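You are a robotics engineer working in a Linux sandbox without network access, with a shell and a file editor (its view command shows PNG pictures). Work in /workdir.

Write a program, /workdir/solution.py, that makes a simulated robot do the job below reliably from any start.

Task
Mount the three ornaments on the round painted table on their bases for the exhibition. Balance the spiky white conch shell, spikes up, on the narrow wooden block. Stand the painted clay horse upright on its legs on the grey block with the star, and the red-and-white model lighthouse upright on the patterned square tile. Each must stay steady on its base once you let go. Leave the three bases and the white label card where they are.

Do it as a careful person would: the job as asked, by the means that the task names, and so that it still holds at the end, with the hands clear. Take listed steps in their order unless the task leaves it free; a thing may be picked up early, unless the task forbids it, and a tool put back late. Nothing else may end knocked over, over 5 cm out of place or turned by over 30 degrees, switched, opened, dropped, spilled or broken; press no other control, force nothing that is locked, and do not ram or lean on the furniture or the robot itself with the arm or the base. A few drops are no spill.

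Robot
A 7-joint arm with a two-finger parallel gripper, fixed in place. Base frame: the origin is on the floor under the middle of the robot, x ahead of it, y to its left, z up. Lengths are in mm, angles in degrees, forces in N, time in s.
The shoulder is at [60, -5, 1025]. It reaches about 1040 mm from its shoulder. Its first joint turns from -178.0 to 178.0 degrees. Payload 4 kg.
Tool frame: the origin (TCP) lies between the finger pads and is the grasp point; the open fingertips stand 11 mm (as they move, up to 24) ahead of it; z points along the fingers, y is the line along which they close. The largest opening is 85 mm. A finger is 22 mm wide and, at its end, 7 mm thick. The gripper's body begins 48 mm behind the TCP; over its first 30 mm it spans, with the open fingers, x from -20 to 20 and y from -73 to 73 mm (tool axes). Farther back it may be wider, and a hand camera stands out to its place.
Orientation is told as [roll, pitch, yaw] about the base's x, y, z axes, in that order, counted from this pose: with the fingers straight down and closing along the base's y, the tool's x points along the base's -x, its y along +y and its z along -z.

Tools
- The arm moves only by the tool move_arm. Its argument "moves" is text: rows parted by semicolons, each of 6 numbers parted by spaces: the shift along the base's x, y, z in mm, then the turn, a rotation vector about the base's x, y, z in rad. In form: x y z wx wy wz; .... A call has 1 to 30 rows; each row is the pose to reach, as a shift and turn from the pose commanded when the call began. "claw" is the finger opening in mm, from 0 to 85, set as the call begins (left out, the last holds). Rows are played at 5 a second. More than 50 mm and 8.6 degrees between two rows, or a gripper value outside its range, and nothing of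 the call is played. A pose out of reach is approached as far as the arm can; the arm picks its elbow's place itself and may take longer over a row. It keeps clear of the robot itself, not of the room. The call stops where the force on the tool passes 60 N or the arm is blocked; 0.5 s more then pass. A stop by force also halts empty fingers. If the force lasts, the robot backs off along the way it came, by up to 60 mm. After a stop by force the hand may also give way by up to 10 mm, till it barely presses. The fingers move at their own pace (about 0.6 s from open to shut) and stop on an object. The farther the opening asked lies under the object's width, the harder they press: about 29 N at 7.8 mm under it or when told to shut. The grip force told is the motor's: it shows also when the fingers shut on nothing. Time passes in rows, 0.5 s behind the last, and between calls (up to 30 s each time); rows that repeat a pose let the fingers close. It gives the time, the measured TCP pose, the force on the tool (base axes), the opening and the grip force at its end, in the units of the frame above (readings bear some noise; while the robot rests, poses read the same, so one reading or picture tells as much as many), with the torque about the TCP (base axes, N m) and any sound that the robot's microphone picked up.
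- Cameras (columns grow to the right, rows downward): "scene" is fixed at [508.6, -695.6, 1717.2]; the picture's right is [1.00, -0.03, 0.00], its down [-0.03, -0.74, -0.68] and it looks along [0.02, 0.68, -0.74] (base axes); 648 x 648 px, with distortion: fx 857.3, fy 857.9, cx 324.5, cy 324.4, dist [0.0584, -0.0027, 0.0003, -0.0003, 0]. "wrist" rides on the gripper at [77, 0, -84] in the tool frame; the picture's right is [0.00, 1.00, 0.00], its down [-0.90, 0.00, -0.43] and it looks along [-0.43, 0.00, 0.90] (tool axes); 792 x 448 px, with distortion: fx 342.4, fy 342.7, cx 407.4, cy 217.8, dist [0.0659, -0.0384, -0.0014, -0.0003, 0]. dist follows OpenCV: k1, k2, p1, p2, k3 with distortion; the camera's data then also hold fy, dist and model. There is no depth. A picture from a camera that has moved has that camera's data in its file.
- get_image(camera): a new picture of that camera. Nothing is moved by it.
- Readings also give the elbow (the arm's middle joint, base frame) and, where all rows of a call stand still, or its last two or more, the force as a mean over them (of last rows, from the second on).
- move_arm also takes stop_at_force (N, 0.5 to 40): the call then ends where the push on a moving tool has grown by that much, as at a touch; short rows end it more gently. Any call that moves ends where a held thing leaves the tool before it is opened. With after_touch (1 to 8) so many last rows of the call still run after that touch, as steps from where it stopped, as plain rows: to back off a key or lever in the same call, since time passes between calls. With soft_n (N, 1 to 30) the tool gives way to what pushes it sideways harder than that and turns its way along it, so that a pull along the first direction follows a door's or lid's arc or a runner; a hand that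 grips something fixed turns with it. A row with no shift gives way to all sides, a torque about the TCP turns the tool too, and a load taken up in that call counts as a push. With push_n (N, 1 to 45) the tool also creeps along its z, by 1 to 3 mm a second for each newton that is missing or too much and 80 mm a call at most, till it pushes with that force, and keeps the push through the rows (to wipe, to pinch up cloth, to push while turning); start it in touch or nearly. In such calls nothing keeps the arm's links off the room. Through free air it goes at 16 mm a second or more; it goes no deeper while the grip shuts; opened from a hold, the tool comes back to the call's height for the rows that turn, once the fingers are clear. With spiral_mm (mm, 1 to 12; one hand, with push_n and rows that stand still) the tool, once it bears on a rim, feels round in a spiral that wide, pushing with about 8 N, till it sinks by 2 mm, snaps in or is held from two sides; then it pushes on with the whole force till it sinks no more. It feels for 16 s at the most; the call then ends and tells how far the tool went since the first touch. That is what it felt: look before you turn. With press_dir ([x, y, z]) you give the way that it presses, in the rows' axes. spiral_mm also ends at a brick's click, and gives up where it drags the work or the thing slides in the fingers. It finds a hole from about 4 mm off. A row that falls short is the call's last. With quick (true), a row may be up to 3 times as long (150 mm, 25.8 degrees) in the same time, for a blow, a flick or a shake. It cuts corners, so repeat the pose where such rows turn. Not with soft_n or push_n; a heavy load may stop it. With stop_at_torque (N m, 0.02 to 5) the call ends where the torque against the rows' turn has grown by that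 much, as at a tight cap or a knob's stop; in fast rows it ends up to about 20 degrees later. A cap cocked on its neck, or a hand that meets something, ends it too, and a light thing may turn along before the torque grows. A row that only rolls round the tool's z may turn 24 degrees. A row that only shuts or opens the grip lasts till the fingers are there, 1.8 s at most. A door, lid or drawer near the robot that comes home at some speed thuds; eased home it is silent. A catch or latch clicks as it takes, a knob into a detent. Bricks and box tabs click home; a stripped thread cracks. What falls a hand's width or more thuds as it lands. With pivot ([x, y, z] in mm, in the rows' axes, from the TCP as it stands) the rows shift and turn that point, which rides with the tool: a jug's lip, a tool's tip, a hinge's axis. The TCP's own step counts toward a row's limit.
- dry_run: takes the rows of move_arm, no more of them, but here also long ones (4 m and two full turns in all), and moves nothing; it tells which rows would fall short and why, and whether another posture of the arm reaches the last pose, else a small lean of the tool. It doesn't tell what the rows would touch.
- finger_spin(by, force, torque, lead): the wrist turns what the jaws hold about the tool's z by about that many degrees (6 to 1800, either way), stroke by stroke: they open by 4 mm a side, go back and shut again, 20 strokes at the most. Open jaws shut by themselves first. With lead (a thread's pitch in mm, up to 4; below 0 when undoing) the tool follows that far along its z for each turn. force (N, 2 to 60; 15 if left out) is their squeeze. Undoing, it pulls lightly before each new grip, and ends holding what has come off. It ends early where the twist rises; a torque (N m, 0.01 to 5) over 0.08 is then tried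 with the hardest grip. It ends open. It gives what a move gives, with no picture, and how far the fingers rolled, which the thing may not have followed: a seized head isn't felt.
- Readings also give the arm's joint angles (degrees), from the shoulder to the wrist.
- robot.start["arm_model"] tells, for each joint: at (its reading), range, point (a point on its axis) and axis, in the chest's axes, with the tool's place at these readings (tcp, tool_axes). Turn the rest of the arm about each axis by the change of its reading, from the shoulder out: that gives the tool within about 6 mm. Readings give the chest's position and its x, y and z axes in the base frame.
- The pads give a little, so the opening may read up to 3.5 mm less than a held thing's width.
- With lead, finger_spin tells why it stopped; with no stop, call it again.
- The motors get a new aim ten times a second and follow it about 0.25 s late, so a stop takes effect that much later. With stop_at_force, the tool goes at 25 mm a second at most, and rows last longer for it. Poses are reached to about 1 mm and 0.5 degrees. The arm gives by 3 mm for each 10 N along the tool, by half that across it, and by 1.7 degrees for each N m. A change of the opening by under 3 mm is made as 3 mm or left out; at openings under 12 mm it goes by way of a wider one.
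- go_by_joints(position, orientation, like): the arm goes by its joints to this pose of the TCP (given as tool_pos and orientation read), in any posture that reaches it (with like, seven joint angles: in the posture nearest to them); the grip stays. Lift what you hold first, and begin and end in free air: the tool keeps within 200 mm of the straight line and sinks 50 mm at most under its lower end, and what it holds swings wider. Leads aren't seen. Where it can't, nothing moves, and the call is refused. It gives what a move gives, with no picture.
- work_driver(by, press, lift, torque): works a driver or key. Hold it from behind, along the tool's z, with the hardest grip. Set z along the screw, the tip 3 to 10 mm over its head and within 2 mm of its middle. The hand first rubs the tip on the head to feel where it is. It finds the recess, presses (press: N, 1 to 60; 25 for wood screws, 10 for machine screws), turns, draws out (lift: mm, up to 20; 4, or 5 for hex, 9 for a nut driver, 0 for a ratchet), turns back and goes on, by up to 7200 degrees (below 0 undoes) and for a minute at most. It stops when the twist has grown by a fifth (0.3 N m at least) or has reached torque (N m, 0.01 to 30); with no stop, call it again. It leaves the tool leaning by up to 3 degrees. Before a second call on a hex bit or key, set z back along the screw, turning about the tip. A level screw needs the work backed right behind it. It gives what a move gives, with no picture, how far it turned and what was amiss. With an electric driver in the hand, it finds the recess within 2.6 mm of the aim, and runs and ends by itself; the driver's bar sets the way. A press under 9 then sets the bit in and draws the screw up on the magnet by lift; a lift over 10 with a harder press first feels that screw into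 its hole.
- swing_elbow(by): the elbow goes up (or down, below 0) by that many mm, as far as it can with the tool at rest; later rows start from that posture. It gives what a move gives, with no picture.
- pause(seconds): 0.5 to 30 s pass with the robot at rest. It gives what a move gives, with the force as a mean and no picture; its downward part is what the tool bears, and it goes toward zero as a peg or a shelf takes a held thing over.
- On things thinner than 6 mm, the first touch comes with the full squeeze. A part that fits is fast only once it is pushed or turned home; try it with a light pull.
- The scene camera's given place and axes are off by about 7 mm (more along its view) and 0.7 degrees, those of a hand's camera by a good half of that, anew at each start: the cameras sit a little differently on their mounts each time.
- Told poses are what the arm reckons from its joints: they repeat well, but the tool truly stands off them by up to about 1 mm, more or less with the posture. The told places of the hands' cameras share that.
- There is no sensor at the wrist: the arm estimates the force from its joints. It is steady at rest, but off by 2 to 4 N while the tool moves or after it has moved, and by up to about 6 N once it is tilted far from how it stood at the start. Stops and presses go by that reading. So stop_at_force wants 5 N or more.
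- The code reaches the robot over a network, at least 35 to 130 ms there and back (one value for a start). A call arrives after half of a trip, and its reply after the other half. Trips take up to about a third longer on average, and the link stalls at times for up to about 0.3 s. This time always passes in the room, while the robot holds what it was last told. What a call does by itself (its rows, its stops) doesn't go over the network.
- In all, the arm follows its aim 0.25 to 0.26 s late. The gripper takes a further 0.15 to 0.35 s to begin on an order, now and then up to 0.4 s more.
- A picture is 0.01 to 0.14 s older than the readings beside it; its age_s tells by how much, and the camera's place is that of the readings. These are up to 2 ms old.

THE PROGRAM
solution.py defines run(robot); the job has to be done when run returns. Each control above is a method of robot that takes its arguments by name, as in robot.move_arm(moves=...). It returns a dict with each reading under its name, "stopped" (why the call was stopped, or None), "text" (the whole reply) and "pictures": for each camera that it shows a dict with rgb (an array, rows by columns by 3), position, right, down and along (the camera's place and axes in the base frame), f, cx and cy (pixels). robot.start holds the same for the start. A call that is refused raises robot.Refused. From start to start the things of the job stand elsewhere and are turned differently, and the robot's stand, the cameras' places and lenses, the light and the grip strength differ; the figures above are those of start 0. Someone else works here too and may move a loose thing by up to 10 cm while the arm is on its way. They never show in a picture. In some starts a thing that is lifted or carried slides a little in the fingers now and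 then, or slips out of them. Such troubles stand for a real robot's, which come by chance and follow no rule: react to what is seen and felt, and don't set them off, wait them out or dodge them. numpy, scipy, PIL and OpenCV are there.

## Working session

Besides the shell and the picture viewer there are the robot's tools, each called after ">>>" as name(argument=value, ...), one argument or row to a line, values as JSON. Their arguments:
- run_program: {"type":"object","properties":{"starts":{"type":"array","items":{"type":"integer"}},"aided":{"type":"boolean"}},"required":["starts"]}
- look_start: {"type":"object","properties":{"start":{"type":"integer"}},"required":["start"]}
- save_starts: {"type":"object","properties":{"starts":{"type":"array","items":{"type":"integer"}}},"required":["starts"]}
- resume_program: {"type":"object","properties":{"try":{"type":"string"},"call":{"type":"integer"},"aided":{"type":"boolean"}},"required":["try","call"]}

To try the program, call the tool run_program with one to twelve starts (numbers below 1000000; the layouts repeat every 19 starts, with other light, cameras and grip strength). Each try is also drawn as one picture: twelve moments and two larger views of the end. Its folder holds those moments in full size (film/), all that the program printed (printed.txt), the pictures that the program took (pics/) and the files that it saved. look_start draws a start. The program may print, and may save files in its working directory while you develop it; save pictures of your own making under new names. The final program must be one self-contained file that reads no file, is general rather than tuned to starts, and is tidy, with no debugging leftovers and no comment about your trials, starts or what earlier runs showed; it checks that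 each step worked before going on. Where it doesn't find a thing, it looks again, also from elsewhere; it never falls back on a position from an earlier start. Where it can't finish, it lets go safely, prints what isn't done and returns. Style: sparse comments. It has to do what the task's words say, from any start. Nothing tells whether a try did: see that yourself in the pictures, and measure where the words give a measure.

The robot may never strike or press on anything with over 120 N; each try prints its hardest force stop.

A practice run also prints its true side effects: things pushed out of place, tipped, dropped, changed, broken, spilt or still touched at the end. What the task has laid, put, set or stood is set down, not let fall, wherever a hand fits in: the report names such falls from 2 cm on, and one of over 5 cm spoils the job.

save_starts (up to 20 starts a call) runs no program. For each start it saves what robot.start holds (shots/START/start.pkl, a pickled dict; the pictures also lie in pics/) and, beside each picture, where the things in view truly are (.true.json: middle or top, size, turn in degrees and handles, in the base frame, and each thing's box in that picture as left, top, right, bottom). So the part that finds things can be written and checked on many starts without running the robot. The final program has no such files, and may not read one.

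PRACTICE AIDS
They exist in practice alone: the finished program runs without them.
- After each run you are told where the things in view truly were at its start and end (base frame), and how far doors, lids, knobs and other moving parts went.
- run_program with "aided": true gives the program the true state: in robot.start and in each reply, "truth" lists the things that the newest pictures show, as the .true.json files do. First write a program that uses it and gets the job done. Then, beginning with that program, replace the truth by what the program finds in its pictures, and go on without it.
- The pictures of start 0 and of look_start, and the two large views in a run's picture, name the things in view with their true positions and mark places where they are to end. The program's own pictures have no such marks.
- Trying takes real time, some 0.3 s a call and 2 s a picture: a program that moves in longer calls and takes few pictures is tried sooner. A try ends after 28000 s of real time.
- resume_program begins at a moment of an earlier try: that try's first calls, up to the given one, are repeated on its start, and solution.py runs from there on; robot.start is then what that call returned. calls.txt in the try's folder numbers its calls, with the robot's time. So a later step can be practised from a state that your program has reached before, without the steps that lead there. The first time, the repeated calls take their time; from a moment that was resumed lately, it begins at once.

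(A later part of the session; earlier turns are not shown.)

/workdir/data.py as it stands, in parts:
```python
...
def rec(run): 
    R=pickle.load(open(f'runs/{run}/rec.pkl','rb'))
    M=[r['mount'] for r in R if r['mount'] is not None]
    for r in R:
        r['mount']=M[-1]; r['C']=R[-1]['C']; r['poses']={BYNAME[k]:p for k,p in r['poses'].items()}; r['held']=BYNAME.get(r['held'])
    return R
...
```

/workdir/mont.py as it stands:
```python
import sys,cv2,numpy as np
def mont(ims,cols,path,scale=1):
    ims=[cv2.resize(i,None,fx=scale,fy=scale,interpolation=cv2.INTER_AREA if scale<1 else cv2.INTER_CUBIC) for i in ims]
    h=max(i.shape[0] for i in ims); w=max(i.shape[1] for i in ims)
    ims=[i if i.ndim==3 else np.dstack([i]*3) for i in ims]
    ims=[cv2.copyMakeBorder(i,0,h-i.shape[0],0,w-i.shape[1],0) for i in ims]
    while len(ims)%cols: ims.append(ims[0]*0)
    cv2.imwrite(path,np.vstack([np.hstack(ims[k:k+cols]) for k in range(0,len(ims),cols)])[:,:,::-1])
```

>>> run_program(
  starts=[0,1,2,3,4,5,6,8,10,12,14,17],
  aided=true,
)

```text
start 0: the program ran to its end; ended at 142 s after 68 calls; force stops 0; side effects: conch tipped; picture: runs/025_start0/film.png
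truly, at the start (base frame, mm): clay horse middle [610.0, 199.0, 760.0], turned -168.0 degrees; lino block middle [626.0, 46.0, 713.0], turned -157.0 degrees; small model lighthouse middle [511.0, 40.0, 772.0], turned 135.0 degrees; painted tile middle [752.0, 136.0, 709.0], turned -97.0 degrees; conch shell middle [585.0, -60.0, 757.0], turned 180.0 degrees; wooden plaque middle [789.0, -13.0, 717.0], turned 48.0 degrees; decorated bottle middle [530.0, 570.0, 1087.0], turned -140.0 degrees
truly, at the end (base frame, mm): clay horse middle [610.0, 199.0, 760.0], turned -168.0 degrees; lino block middle [626.0, 46.0, 713.0], turned -157.0 degrees; small model lighthouse middle [511.0, 40.0, 772.0], turned 135.0 degrees; painted tile middle [752.0, 136.0, 709.0], turned -97.0 degrees; conch shell middle [689.0, -120.0, 736.0], turned 152.0 degrees; wooden plaque middle [790.0, -10.0, 717.0], turned 47.0 degrees; exhibit label middle [840.0, 120.0, 724.0], turned -110.0 degrees; near radiator valve middle [975.0, 264.0, 1036.0], turned to 0.0 degrees (shut 0.0, open 180.0); decorated bottle middle [530.0, 570.0, 1087.0], turned -140.0 degrees
truly, parts that move: near radiator valve turns from 0 (shut) to 180 (open) degrees: 0 at the start, 0 to 0 on the way, 0 at the end
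Looking again: the conch shell is not where it was.
test drop at 45 [10. 42. 41.]
Looking again: test drop.
Looking again: the conch shell is out of the hand's reach.
Looking again: the conch shell is out of the hand's reach.
Not mounted: conch shell, clay horse, lighthouse.

start 1: the program ran to its end; ended at 130 s after 59 calls; force stops 0; side effects: none; picture: runs/025_start1/film.png
truly, at the start (base frame, mm): clay horse middle [422.0, 239.0, 760.0], turned 119.0 degrees; lino block middle [577.0, 156.0, 713.0], turned -153.0 degrees; small model lighthouse middle [454.0, 131.0, 772.0], turned -150.0 degrees; painted tile middle [606.0, 316.0, 709.0], turned -110.0 degrees; conch shell middle [485.0, 40.0, 757.0], turned 180.0 degrees; wooden plaque middle [670.0, 40.0, 717.0], turned -90.0 degrees
truly, at the end (base frame, mm): clay horse middle [422.0, 239.0, 760.0], turned 119.0 degrees; lino block middle [577.0, 156.0, 713.0], turned -153.0 degrees; small model lighthouse middle [454.0, 131.0, 772.0], turned -150.0 degrees; painted tile middle [606.0, 316.0, 709.0], turned -110.0 degrees; conch shell middle [670.0, 39.0, 781.0], turned -180.0 degrees; wooden plaque middle [670.0, 40.0, 717.0], turned -90.0 degrees; exhibit label middle [740.0, 220.0, 724.0], turned -110.0 degrees
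test drop at 45 [-45.  -1.  41.]
Looking again: test drop.
Not mounted: clay horse, lighthouse.

start 2: the program ran to its end; ended at 153 s after 74 calls; force stops 0; side effects: conch tipped; picture: runs/025_start2/film.png
truly, at the start (base frame, mm): clay horse middle [529.0, 183.0, 760.0], turned 74.0 degrees; lino block middle [754.0, 60.0, 713.0], turned -173.0 degrees; small model lighthouse middle [547.0, 64.0, 772.0], turned -24.0 degrees; painted tile middle [725.0, 197.0, 709.0], turned -77.0 degrees; conch shell middle [585.0, -60.0, 757.0], turned 180.0 degrees; wooden plaque middle [770.0, -60.0, 717.0], turned -90.0 degrees; exhibit label middle [840.0, 120.0, 724.0], turned -110.0 degrees
truly, at the end (base frame, mm): clay horse middle [529.0, 183.0, 760.0], turned 74.0 degrees; lino block middle [754.0, 60.0, 713.0], turned -173.0 degrees; small model lighthouse middle [635.0, 158.0, 772.0], turned -27.0 degrees; painted tile middle [725.0, 197.0, 709.0], turned -77.0 degrees; conch shell middle [572.0, 54.0, 731.0], turned -109.0 degrees; wooden plaque middle [770.0, -60.0, 717.0], turned -90.0 degrees; exhibit label middle [840.0, 120.0, 724.0], turned -110.0 degrees
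Looking again: the conch shell is not where it was.
test drop at 95 [-98.  15.  39.]
Looking again: test drop.
Looking again: the conch shell is out of the hand's reach.
Not mounted: conch shell, clay horse, lighthouse.

start 3: the program ran to its end; ended at 189 s after 94 calls; force stops 0; side effects: none; picture: runs/025_start3/film.png
truly, at the start (base frame, mm): clay horse middle [487.0, 283.0, 760.0], turned 64.0 degrees; lino block middle [627.0, 143.0, 713.0], turned -82.0 degrees; small model lighthouse middle [500.0, 145.0, 772.0], turned 131.0 degrees; painted tile middle [611.0, 255.0, 709.0], turned 41.0 degrees; conch shell middle [485.0, -10.0, 757.0], turned 180.0 degrees; wooden plaque middle [670.0, -10.0, 717.0], turned -90.0 degrees; decorated bottle middle [430.0, 620.0, 1087.0], turned -140.0 degrees; near radiator valve middle [875.0, 314.0, 1036.0], turned to 0.0 degrees (shut 0.0, open 180.0); exhibit label middle [740.0, 170.0, 724.0], turned -110.0 degrees
truly, at the end (base frame, mm): clay horse middle [487.0, 283.0, 760.0], turned 64.0 degrees; lino block middle [627.0, 143.0, 713.0], turned -82.0 degrees; small model lighthouse middle [411.0, 159.0, 772.0], turned 126.0 degrees; painted tile middle [611.0, 255.0, 709.0], turned 41.0 degrees; conch shell middle [669.0, -11.0, 781.0], turned -180.0 degrees; wooden plaque middle [670.0, -10.0, 717.0], turned -90.0 degrees; exhibit label middle [740.0, 170.0, 724.0], turned -110.0 degrees; near radiator valve middle [875.0, 314.0, 1036.0], turned to 0.0 degrees (shut 0.0, open 180.0)
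truly, parts that move: near radiator valve turns from 0 (shut) to 180 (open) degrees: 0 at the start, 0 to 0 on the way, 0 at the end
Looking again: the conch shell is not where it was.
Looking again: the ornament slipped out of the fingers.
Not mounted: clay horse, lighthouse.

start 4: the program ran to its end; ended at 271 s after 112 calls; force stops 0; side effects: conch tipped; picture: runs/025_start4/film.png
truly, at the start (base frame, mm): clay horse middle [544.0, 231.0, 760.0], turned 10.0 degrees; lino block middle [629.0, 93.0, 713.0], turned -62.0 degrees; small model lighthouse middle [484.0, 137.0, 772.0], turned -162.0 degrees; painted tile middle [665.0, 246.0, 709.0], turned 81.0 degrees; conch shell middle [535.0, -10.0, 757.0], turned -180.0 degrees; wooden plaque middle [720.0, -10.0, 717.0], turned -90.0 degrees
truly, at the end (base frame, mm): clay horse middle [544.0, 231.0, 760.0], turned 10.0 degrees; lino block middle [629.0, 93.0, 713.0], turned -62.0 degrees; small model lighthouse middle [484.0, 137.0, 772.0], turned -162.0 degrees; painted tile middle [665.0, 246.0, 709.0], turned 81.0 degrees; conch shell middle [613.0, -16.0, 765.0], turned 179.0 degrees; wooden plaque middle [722.0, -11.0, 717.0], turned -90.0 degrees; exhibit label middle [790.0, 170.0, 724.0], turned -110.0 degrees
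Looking again: the conch shell is not where it was.
test drop at 68 [-68. -12.  41.]
Looking again: test drop.
Looking again: the conch shell is not where it was.
Looking again: the conch shell is not where it was.
Looking again: the conch shell is not where it was.
Looking again: the fingers did not close on the conch shell as they should.
Not mounted: conch shell, clay horse, lighthouse.

start 5: the program ran to its end; ended at 157 s after 75 calls; force stops 0; side effects: none; picture: runs/025_start5/film.png
truly, at the start (base frame, mm): clay horse middle [532.0, 177.0, 760.0], turned 58.0 degrees; lino block middle [626.0, 46.0, 713.0], turned 60.0 degrees; small model lighthouse middle [500.0, 55.0, 772.0], turned -112.0 degrees; painted tile middle [672.0, 232.0, 709.0], turned 7.0 degrees; conch shell middle [535.0, -60.0, 757.0], turned 180.0 degrees; wooden plaque middle [771.0, -4.0, 717.0], turned -126.0 degrees; decorated bottle middle [480.0, 570.0, 1087.0], turned -140.0 degrees
truly, at the end (base frame, mm): clay horse middle [532.0, 177.0, 760.0], turned 58.0 degrees; lino block middle [626.0, 46.0, 713.0], turned 60.0 degrees; small model lighthouse middle [500.0, 55.0, 772.0], turned -112.0 degrees; painted tile middle [672.0, 232.0, 709.0], turned 7.0 degrees; conch shell middle [771.0, -5.0, 781.0], turned 145.0 degrees; wooden plaque middle [771.0, -4.0, 717.0], turned -126.0 degrees; exhibit label middle [790.0, 120.0, 724.0], turned -110.0 degrees; near radiator valve middle [925.0, 264.0, 1036.0], turned to 0.0 degrees (shut 0.0, open 180.0); decorated bottle middle [480.0, 570.0, 1087.0], turned -140.0 degrees
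truly, parts that move: near radiator valve turns from 0 (shut) to 180 (open) degrees: 0 at the start, 0 to 0 on the way, 0 at the end
Looking again: the conch shell is not where it was.
test drop at 84 [17. 82. 32.]
Looking again: test drop.
Not mounted: clay horse, lighthouse.

start 6: the program ran to its end; ended at 126 s after 60 calls; force stops 0; side effects: none; picture: runs/025_start6/film.png
truly, at the start (base frame, mm): clay horse middle [441.0, 230.0, 760.0], turned 81.0 degrees; lino block middle [584.0, 147.0, 713.0], turned 104.0 degrees; small model lighthouse middle [460.0, 89.0, 772.0], turned -167.0 degrees; painted tile middle [528.0, 266.0, 709.0], turned 78.0 degrees; conch shell middle [435.0, -10.0, 757.0], turned 180.0 degrees; wooden plaque middle [620.0, -10.0, 717.0], turned -90.0 degrees; exhibit label middle [690.0, 170.0, 724.0], turned -110.0 degrees
truly, at the end (base frame, mm): clay horse middle [441.0, 230.0, 760.0], turned 81.0 degrees; lino block middle [584.0, 147.0, 713.0], turned 104.0 degrees; small model lighthouse middle [460.0, 89.0, 772.0], turned -167.0 degrees; painted tile middle [528.0, 266.0, 709.0], turned 78.0 degrees; conch shell middle [619.0, -11.0, 781.0], turned 180.0 degrees; wooden plaque middle [620.0, -11.0, 717.0], turned -90.0 degrees; exhibit label middle [690.0, 170.0, 724.0], turned -110.0 degrees
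test drop at 25 [-25.  -3.  41.]
Looking again: test drop.
Not mounted: clay horse, lighthouse.

start 8: the program ran to its end; ended at 232 s after 116 calls; force stops 0; side effects: none; picture: runs/025_start8/film.png
truly, at the start (base frame, mm): clay horse middle [504.0, 156.0, 760.0], turned 150.0 degrees; lino block middle [509.0, 7.0, 713.0], turned 165.0 degrees; small model lighthouse middle [410.0, -13.0, 772.0], turned -92.0 degrees; painted tile middle [632.0, 182.0, 709.0], turned -156.0 degrees; conch shell middle [485.0, -110.0, 757.0], turned 180.0 degrees; wooden plaque middle [725.0, -75.0, 717.0], turned 106.0 degrees; patchwork cushion middle [428.0, -437.0, 541.0]
truly, at the end (base frame, mm): clay horse middle [504.0, 156.0, 760.0], turned 150.0 degrees; lino block middle [509.0, 7.0, 713.0], turned 165.0 degrees; small model lighthouse middle [410.0, -13.0, 772.0], turned -92.0 degrees; painted tile middle [632.0, 182.0, 709.0], turned -156.0 degrees; conch shell middle [725.0, -76.0, 781.0], turned -165.0 degrees; wooden plaque middle [727.0, -76.0, 717.0], turned 105.0 degrees; exhibit label middle [740.0, 70.0, 724.0], turned -110.0 degrees
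Looking again: the conch shell is not where it was.
test drop at 84 [-83. -12.  41.]
Looking again: test drop.
Looking again: the conch shell did not touch down where it should.
Not mounted: clay horse, lighthouse.

start 10: the program ran to its end; ended at 128 s after 61 calls; force stops 0; side effects: none; picture: runs/025_start10/film.png
truly, at the start (base frame, mm): clay horse middle [513.0, 290.0, 760.0], turned -48.0 degrees; lino block middle [640.0, 205.0, 713.0], turned 127.0 degrees; small model lighthouse middle [514.0, 194.0, 772.0], turned 7.0 degrees; painted tile middle [640.0, 320.0, 709.0], turned 180.0 degrees; conch shell middle [484.0, 71.0, 757.0], turned 175.0 degrees; wooden plaque middle [651.0, 86.0, 717.0], turned -95.0 degrees; decorated bottle middle [430.0, 670.0, 1087.0], turned -140.0 degrees
truly, at the end (base frame, mm): clay horse middle [513.0, 290.0, 760.0], turned -48.0 degrees; lino block middle [640.0, 205.0, 713.0], turned 127.0 degrees; small model lighthouse middle [514.0, 194.0, 772.0], turned 7.0 degrees; painted tile middle [640.0, 320.0, 709.0], turned 180.0 degrees; conch shell middle [655.0, 84.0, 781.0], turned 177.0 degrees; wooden plaque middle [657.0, 85.0, 717.0], turned -94.0 degrees; exhibit label middle [740.0, 220.0, 724.0], turned -110.0 degrees; near radiator valve middle [875.0, 364.0, 1036.0], turned to 0.0 degrees (shut 0.0, open 180.0)
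truly, parts that move: near radiator valve turns from 0 (shut) to 180 (open) degrees: 0 at the start, 0 to 0 on the way, 0 at the end
test drop at 110 [108.   5.  39.]
Looking again: test drop.
Not mounted: clay horse, lighthouse.

start 12: the program ran to its end; ended at 158 s after 76 calls; force stops 0; side effects: none; picture: runs/025_start12/film.png
truly, at the start (base frame, mm): clay horse middle [467.0, 183.0, 760.0], turned -96.0 degrees; lino block middle [516.0, 7.0, 713.0], turned 136.0 degrees; small model lighthouse middle [395.0, 29.0, 772.0], turned -153.0 degrees; painted tile middle [604.0, 151.0, 709.0], turned 177.0 degrees; conch shell middle [435.0, -110.0, 757.0], turned 180.0 degrees; wooden plaque middle [689.0, -81.0, 717.0], turned -69.0 degrees
truly, at the end (base frame, mm): clay horse middle [467.0, 183.0, 760.0], turned -96.0 degrees; lino block middle [516.0, 7.0, 713.0], turned 136.0 degrees; small model lighthouse middle [395.0, 29.0, 772.0], turned -153.0 degrees; painted tile middle [604.0, 151.0, 709.0], turned 177.0 degrees; conch shell middle [697.0, -78.0, 781.0], turned -159.0 degrees; wooden plaque middle [697.0, -78.0, 717.0], turned -70.0 degrees; exhibit label middle [690.0, 70.0, 724.0], turned -110.0 degrees
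test drop at 110 [-109.    4.   38.]
Looking again: test drop.
Looking again: the conch shell is not where it was.
Not mounted: clay horse, lighthouse.

start 14: the program ran to its end; ended at 181 s after 83 calls; force stops 0; side effects: none; picture: runs/025_start14/film.png
truly, at the start (base frame, mm): clay horse middle [503.0, 181.0, 760.0], turned 145.0 degrees; lino block middle [640.0, 90.0, 713.0], turned -32.0 degrees; small model lighthouse middle [485.0, 88.0, 772.0], turned 80.0 degrees; painted tile middle [640.0, 220.0, 709.0], turned 180.0 degrees; conch shell middle [488.0, -23.0, 757.0], turned 166.0 degrees; wooden plaque middle [751.0, -22.0, 717.0], turned -95.0 degrees; exhibit label middle [740.0, 120.0, 724.0], turned -110.0 degrees
truly, at the end (base frame, mm): clay horse middle [503.0, 181.0, 760.0], turned 145.0 degrees; lino block middle [640.0, 90.0, 713.0], turned -32.0 degrees; small model lighthouse middle [485.0, 88.0, 772.0], turned 80.0 degrees; painted tile middle [640.0, 220.0, 709.0], turned 180.0 degrees; conch shell middle [753.0, -29.0, 781.0], turned 172.0 degrees; wooden plaque middle [755.0, -24.0, 717.0], turned -96.0 degrees; exhibit label middle [740.0, 120.0, 724.0], turned -110.0 degrees
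test drop at 68 [67.  7. 40.]
Looking again: test drop.
Looking again: the conch shell is not where it was.
Not mounted: clay horse, lighthouse.

start 17: the program ran to its end; ended at 158 s after 76 calls; force stops 0; side effects: none; picture: runs/025_start17/film.png
truly, at the start (base frame, mm): clay horse middle [474.0, 124.0, 760.0], turned -13.0 degrees; lino block middle [678.0, 57.0, 713.0], turned 27.0 degrees; small model lighthouse middle [580.0, 48.0, 772.0], turned -86.0 degrees; painted tile middle [708.0, 184.0, 709.0], turned -109.0 degrees; conch shell middle [535.0, -110.0, 757.0], turned 180.0 degrees; wooden plaque middle [715.0, -81.0, 717.0], turned 75.0 degrees; decorated bottle middle [480.0, 520.0, 1087.0], turned -140.0 degrees; exhibit label middle [790.0, 70.0, 724.0], turned -110.0 degrees
truly, at the end (base frame, mm): clay horse middle [474.0, 124.0, 760.0], turned -13.0 degrees; lino block middle [678.0, 57.0, 713.0], turned 27.0 degrees; small model lighthouse middle [580.0, 48.0, 772.0], turned -86.0 degrees; painted tile middle [708.0, 184.0, 709.0], turned -109.0 degrees; conch shell middle [715.0, -81.0, 781.0], turned 166.0 degrees; wooden plaque middle [716.0, -81.0, 717.0], turned 75.0 degrees; exhibit label middle [790.0, 70.0, 724.0], turned -110.0 degrees
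Looking again: the conch shell is not where it was.
test drop at 45 [43.  2. 41.]
Looking again: test drop.
Not mounted: clay horse, lighthouse.
```

```bash
cd /workdir && sed -n '/DROP/,$p' runs/025_start4/log.txt | grep -E "conch|short|claw': 0|TROUBLE" | cut -c1-170 | head -40; echo; sed -n '/DROP/,$p' runs/025_start8/log.txt | grep -E " [STH] conch|short|claw': 0|TROUBLE" | cut -c1-170 | head -30; python3 - <<'E'
from data import *
ims=[]
for run,i in (('025_start4',-8),('025_start4',-6),('025_start0',-3),('025_start2',-3)):
    ims.append(rec(run)[i]['pic']['rgb'][:,100:700])
cv2.imwrite('v_a.png',np.vstack([np.hstack(ims[:2]),np.hstack(ims[2:])])[...,::-1])
E
```

```text
84 TROUBLE test drop
100 S conch shell [629.8 -15.   10.2 179.7   4.2] [4.69, 0.4] true [613.0, -17.0] -28.0 178.0 38
122 C light 0.08 0.28 0.6 | clay  1.00 0.69 0.7 | conch 1.00 0.43 2.7 | grey  1.00 0.64 1.5 | woode 0.29 0.97 0.9 | tile 0.99 0.62 0.5
122 T conch shell [628.6 -15.9  10.2 178.6   4.2] true [613.0, -17.0] -28.0 178.0 38
125 C clay  0.68 0.68 0.6 | conch 1.00 0.33 0.8 | grey  1.00 0.65 1.5 | woode 0.28 0.95 2.2 | tile 0.50 0.81 0.6
125 TROUBLE the conch shell is not where it was
143 S conch shell [629.  -16.1   9.7 178.5   5.5] [4.44, 0.42] true [613.0, -17.0] -28.0 178.0 38
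163 C clay  0.98 0.67 1.1 | conch 1.00 0.44 3.0 | grey  1.00 0.61 1.7 | woode 0.32 0.97 0.8 | tile 1.00 0.60 0.6
163 T conch shell [628.1 -16.2   9.7 176.4   5.5] true [613.0, -17.0] -28.0 178.0 38
165 C clay  0.67 0.68 0.5 | conch 1.00 0.34 0.9 | grey  1.00 0.63 2.1 | woode 0.29 0.93 2.3 | tile 0.65 0.77 0.6
165 TROUBLE the conch shell is not where it was
181 S conch shell [ 630.1  -15.6   11.1 -179.9    3.5] [4.66, 0.39] true [613.0, -17.0] -28.0 178.0 38
203 C clay  0.98 0.66 1.2 | conch 1.00 0.45 2.4 | grey  1.00 0.61 1.0 | woode 0.35 0.94 0.6 | tile 1.00 0.60 0.8
203 T conch shell [629.6 -16.4  11.1 178.9   3.5] true [613.0, -17.0] -28.0 178.0 38
205 C clay  0.65 0.67 0.3 | conch 1.00 0.36 0.8 | grey  1.00 0.59 1.8 | woode 0.32 0.93 1.5 | tile 0.52 0.79 0.7
205 TROUBLE the conch shell is not where it was
222 S conch shell [ 630.6  -15.5   11.4 -179.9    3.5] [4.0, 0.42] true [613.0, -17.0] -28.0 178.0 38
243 C clay  0.97 0.66 0.8 | conch 1.00 0.44 2.6 | grey  1.00 0.64 1.5 | woode 0.35 0.98 0.8 | tile 1.00 0.62 1.1
243 T conch shell [629.8 -15.9  11.4 178.5   3.5] true [613.0, -17.0] -28.0 178.0 38
245 C clay  0.62 0.67 0.6 | conch 1.00 0.36 0.6 | grey  1.00 0.59 1.7 | woode 0.33 0.95 1.8 | tile 0.59 0.77 0.6
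245 T conch shell [630.2 -16.1  11.4 178.5   3.5] true [613.0, -17.0] -28.0 178.0 38
251 short 0.3
253  .100 {'claw': 0} [637.4, -18.0, 773.6] [-2.8, -2.1, 178.7] F [1.7, -0.8, 4.3] w 72.1 29.8 J [ -9  55 -12  73   8  55  -4] 
256 TROUBLE the fingers did not close on the conch shell as they should
271 S conch shell [630.5 -16.   12.3 179.1   3.2] [4.7, 0.44] true [613.0, -16.0] -27.0 179.0 38

88 TROUBLE test drop
105 S conch shell [ 628.2 -112.4   10.1 -164.7    5.7] [4.0, 0.56] true [618.0, -117.0] -19.0 -165.0 26
118 T conch shell [ 628.4 -113.1   10.1 -165.3    5.7] true [618.0, -117.0] -19.0 -165.0 26
120 T conch shell [ 628.4 -112.7   10.1 -164.9    5.7] true [618.0, -117.0] -19.0 -165.0 26
126 short -0.9
128  .55 {'claw': 0} [625.9, -115.2, 771.8] [-1.9, 5.3, -164.8] F [-0.4, -3.5, 7.4] w 75.5 37.4 J [-31  56 -33  81  31  48   6] 
130 H conch shell d [ 2.  -0.9 10.2] [ 1.4  0.6 -3.6] [0.96, 0.33] [ 630.2 -109.1   12.8 -161.2    6.7] true [617.0, -111.0] -21.0 -161.0 28
133 H conch shell d [ 0. -0.  0.] [-0.  0. -0.] [0.96, 0.25] [ 727.2  -75.7   41.1 -164.9    0.1] true [714.0, -75.0] 12.0 -164.0 24
137 short 11.0
141 H conch shell d [ 0. -0.  0.] [-0.  0.  0.] [0.95, 0.25] [ 727.   -76.    41.  -164.4    0.3] true [714.0, -75.0] 14.0 -163.0 22
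145 short 10.1
148 H conch shell d [-0.7 -1.1  4.5] [  3.2 -15.9  -2.5] [0.95, 0.34] [ 719.2  -75.2   34.2 -161.7   16.4] true [714.0, -75.0] 17.0 -164.0 19
153 short 10.0
155 TROUBLE the conch shell did not touch down where it should
162 short 9.9
183 S conch shell [ 594.4 -142.7    0.  -152.3    0. ] [3.96, 0.59] true [593.0, -143.0] 0.0 -154.0 0
190 T conch shell [ 595.  -142.5    0.  -154.2    0. ] true [593.0, -143.0] 0.0 -154.0 0
192 T conch shell [ 594.9 -142.7    0.  -154.1    0. ] true [593.0, -143.0] 0.0 -154.0 0
198 short -1.1
200  .96 {'claw': 0} [593.6, -142.9, 761.2] [-0.2, 0.3, -154.5] F [-2.1, -0.4, 2.6] w 75.8 37.3 J [-33  56 -34  82  36  52  15] 
202 H conch shell d [-1.1 -0.5  1.1] [ 0.5 -0.2  0.1] [0.93, 0.61] [ 593.4 -142.5   13.7 -154.6    0.6] true [592.0, -143.0] 15.0 -154.0 0
206 H conch shell d [-0.9 -0.3  0.6] [ 0.7 -0.1  0.1] [0.93, 0.56] [ 727.6  -75.3   40.5 -164.5    0.8] true [726.0, -76.0] 40.0 -164.0 1
209 short 0.1
216 T conch shell [ 727.4  -76.1   24.  -165.     0. ] true [725.0, -76.0] 24.0 -165.0 0
232 S conch shell [ 726.6  -76.5   24.  -164.5    0. ] [3.11, 0.69] true [725.0, -76.0] 24.0 -165.0 0
```

```bash
cd /workdir && ls && cat mk.sh && wc -l src/*.py && cat src/c_scene.py
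```

```text
armlib.py
cal.py
collect.py
colours.pkl
core.py
core_v1.py
core_v2.py
data.py
dev.py
ed.py
elev.py
hooks.py
m0.npy
mess.pkl
mk.sh
mkmess.py
mont.py
pics
r1.txt
r2.txt
refit.py
refit2.py
rep.sh
runs
search.pkl
shapefit.py
shots
solution.py
solution_dev_keep.py
src
start0
stat.sh
t_col.py
t_col2.py
t_e.py
t_expo.py
t_f.py
t_fall.py
t_fit.py
t_hand.py
t_label.py
t_loc.py
t_m2.py
t_mess.py
t_mount.py
t_over.py
t_plan.py
t_plan2.py
t_rand.py
t_rep.py
t_search.py
t_stress.py
t_table.py
t_v.py
t_white.py
v
v_a.png
x_drop.py
x_knock.py
x_skipconch.py
#!/bin/bash
cd /workdir; cat src/[a-d]*.py > core.py
case "$1" in
 dev) cat core.py hooks.py $2 > solution.py;;
 final) cp core.py solution.py;;
esac
  216 src/a_models.py
  127 src/b0_view.py
  179 src/b1_fit.py
  134 src/c_arm.py
  193 src/c_scene.py
  387 src/d_job.py
 1236 total


# ---------------------------------------------------------------- scene

LEVEL = 10, 10, 0.01, 0.01, 0.01, 15
LOOSE = 10, 10, 5, 6, 6, 15
IN_HAND = 1.5, 1.5, 6, 3, 9, 3
CLEAR_Z = TABLE_Z + 190


def judge(model, pose, sights):
    """How many views' worth of the thing is seen, and how well they bear the pose out (over 0.4 is good)."""
    seen, colours, edges = np.array([agreement(model, pose, *sight) for sight in sights]).T
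    return seen.sum(), seen @ (edges + 0.1 * np.minimum(colours - 0.5, 0.5)) / max(seen.sum(), 0.05)


def apart(model, pose, other):
    """The farthest that any of the thing lies from where it does in the other pose."""
    points = model.corners if model.period else np.array([0 * UP, model.height * UP])
    return min(np.linalg.norm(carry(pose, points) - carry(other @ turn("z", yaw), points), axis=1).max()
               for yaw in range(0, 360, model.period or 360))


class Scene:
    """Where the table and the things on it were last seen, and the tool poses at which grasps have missed."""

    def __init__(self, arm):
        self.arm = arm
        self.mount = None
        self.poses = {}
        self.doubts = {}
        self.demands = dict.fromkeys(THINGS, 0.37)
        self.misses = []
        self.surveys = 0
        self.table = find_table([View(picture) for picture in arm.robot.start["pictures"].values()])

    def picture(self):
        picture = self.arm.robot.get_image(camera="wrist")["pictures"]["wrist"]
        return picture, [carry(self.arm.pose, part) for part in hand_parts(self.arm.width)[:6]]

    def shoot(self, held=None):
        picture, hand = self.picture()
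        return Shot(picture, self.mount, self.table, hand, self.parts(held) if held else ())

    def parts(self, *models):
        return [carry(self.poses[model], part) for model in models for part in model.parts]

    def sights(self, model, shots):
        """Each shot with its pixels that no finger or other ornament hides."""
        sights = []
        for shot in shots:
            distance = {m: np.linalg.norm(carry(pose, m.middle) - shot.eye) for m, pose in self.poses.items()}
            limit = distance.get(model, np.inf) if model in BASE_OF else np.inf
            nearer = [m for m in BASE_OF if m is not model and distance.get(m, np.inf) < limit]
            free = shot.free.copy()
            shot.blank_out(free, self.parts(*nearer), 4)
            sights.append((shot, free))
        return sights

    def level(self, place):
        """The height of the table, or of the base at that place."""
        for base in set(BASE_OF.values()) & set(self.poses):
            if base.depths(carry(np.linalg.inv(self.poses[base]), [[place[0], place[1], TABLE_Z + 3]])).min() < 0:
                return TABLE_Z + base.height
        return TABLE_Z

    def settle(self, model, pose, sights):
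        """The best pose near the given one; a slightly tilted fit has to beat a level one."""
        if model not in BASE_OF:
            return fit(model, pose, sights, LEVEL)
        pose = fit(model, pose, sights, LEVEL, slacks=(10, 10, 8, 8, 6))
        pose = fit(model, model.resting(pose, self.level(carry(pose, model.middle))), sights, LOOSE)
        if not model.period:
            pose = shift(pose[:3, 3]) @ turn("z", bearing(pose[:3, 2])) @ turn("y", tilt_of(pose))
        if tilt_of(pose) > 25:
            return pose
        level = fit(model, upright(pose, self.level(pose[:3, 3])), sights, LEVEL)
        if apart(model, pose, level) < 6 or judge(model, level, sights)[1] > judge(model, pose, sights)[1] - 0.05:
            return level
        return pose

    def locate(self, model, shots):
        """Finds the thing anew: where it was, else standing elsewhere, else fallen."""
        sights = self.sights(model, shots)
        before = self.poses.pop(model, None)
        loads = [self.poses[m] for m, base in BASE_OF.items() if base is model and m in self.poses]
        covered = before is not None and any(np.hypot(*(load - before)[:2, 3]) < 50 for load in loads)

        def rated(start):
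            pose = self.settle(model, start, sights)
            seen, score = judge(model, pose, sights)
            return score * min(seen / 0.6, 1) + 0.15 * (covered and apart(model, pose, before) < 5), pose

        found = [] if before is None else [rated(before)]
        for stance in [np.eye(4)] + model.falls:
            if found and max(score for score, _ in found) > 0.5:
                break
            fresh = sorted(map(rated, guesses(model, stance, sights, self.table, 8)), key=lambda item: -item[0])
            flips = (0, 180) if model.period == 360 else (0,)
            found += fresh + [rated(pose @ turn("z", flip)) for score, pose in fresh[:2] if score > 0.1 for flip in flips]
        score, pose = max(found, key=lambda item: item[0], default=(0, None))
        if score > self.demands[model]:
            self.poses[model] = pose
        elif model in BASE_OF:
            self.demands[model] = max(self.demands[model] - 0.015, 0.29)

    def seek_table(self):
        views = [View(self.arm.robot.get_image(camera="scene")["pictures"]["scene"])]
        for azimuth in (-30, 0, 30):
            self.arm.move(pose_of(np.r_[SHOULDER + 480 * heading(azimuth), 0, 0, azimuth + 60]))
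            views.append(View(self.picture()[0]))
        self.table = find_table(views)
        if self.table is None:
            raise Trouble("the round table was not seen")

    def survey(self):
        """Looks at the table from all round and finds everything anew."""
        variant, self.surveys = self.surveys, self.surveys + 1
        self.arm.rise(CLEAR_Z)
        if self.table is None:
            self.seek_table()
        side = np.sign(self.arm.joints[6]) or 1
        pictures = []
        for yaw, back, height in ((35, 130, 275), (110, 100, 275), (180, 50, 275), (225, 0, 195), (280, 100, 275)):
            yaw = -side * (yaw + 17 * (variant % 3))
            place = self.table - back * heading(bearing(self.table - SHOULDER) + yaw) + (height + 15 * (variant % 2)) * UP
            out = place - SHOULDER
            place[:2] -= out[:2] * max(0, 1 - 660 / np.hypot(*out[:2]))
            self.arm.move(pose_of(np.r_[place, 0, 0, bearing(out) + yaw]))
            pictures.append(self.picture())
        if self.mount is None:
            self.calibrate(pictures)
        self.locate_all(pictures)

    def locate_all(self, pictures):
        shots = [Shot(picture, self.mount, self.table, hand) for picture, hand in pictures]
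        for model in THINGS:
            self.locate(model, shots)
        for model in [m for m in BASE_OF if m not in self.poses]:
            self.locate(model, shots)
        return shots

    def calibrate(self, pictures):
        shots = [Shot(picture, np.zeros(6), self.table, hand) for picture, hand in pictures]
        table = find_table(shots)
        self.table = self.table if table is None else table
        self.mount = find_mount(shots, self.table)
        shots = self.locate_all(pictures)
        self.mount = find_mount(shots, self.table, self.parts(*self.poses))

    def confirm(self, shot, target, held=None):
        """Follows the target in a new shot, and raises Trouble if anything is not where it was."""
        for model, pose in list(self.poses.items()):
            sights = self.sights(model, [shot])
            if model in (held, LABEL) or judge(model, pose, sights)[0] < (0.1 if model is target else 0.5):
                continue
            now = fit(model, pose, sights, LEVEL)
            seen, score = judge(model, now, sights)
            if score > (0.36 if model is target and seen > 0.4 else 0.25) and apart(model, now, pose) < 12:
                if model is target and seen > 0.4:
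                    self.poses[model] = now
            elif model not in self.doubts or apart(model, self.doubts[model], pose) > 4:
                self.doubts[model] = pose
                raise Trouble(f"the {model.name} is not where it was")

    def follow_held(self, model, grip):
        """A new shot, and the held thing's pose in the hand as that shows it."""
        tool = self.arm.pose
        self.poses[model] = tool @ grip
        shot = self.shoot(model)
        sights = [(shot, shot.free)]
        # The pads may square up a thing that they take askew.
        askew = np.degrees(np.arcsin(np.clip(grip[2, 1] * grip[1, 1], -1, 1))) if model is HORSE else 0
        found = []
        for square in {0, -round(askew / 4) * 4}:
            for slide, swing in ((0, 0), (12, 0), (4, 14), (4, -14)):
                start = shift(0, 0, -slide) @ tool @ turn("xy", (square, swing)) @ grip
                pose = fit(model, start, sights, IN_HAND, tool)
                found.append((judge(model, pose, sights)[1] - 0.0015 * apart(model, pose, tool @ grip), pose))
        score, pose = max(found, key=lambda item: item[0])
        if score > 0.3:
            self.poses[model] = pose
        return shot, np.linalg.inv(tool) @ self.poses[model]

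    def mounted(self, model):
        base = BASE_OF[model]
        if model not in self.poses or base not in self.poses:
            return False
        pose = np.linalg.inv(self.poses[base]) @ self.poses[model]
        feet = carry(pose, model.corners[model.corners[:, 2] < 3])
        within = (np.abs(feet[:, :2]) < base.corners[:, :2].max(axis=0)).all()
        centred = np.hypot(*pose[:2, 3]) < 18 and abs(pose[1, 3]) < 14
        return within and centred and tilt_of(pose) < 8 and abs(pose[2, 3] - base.height) < 5
```

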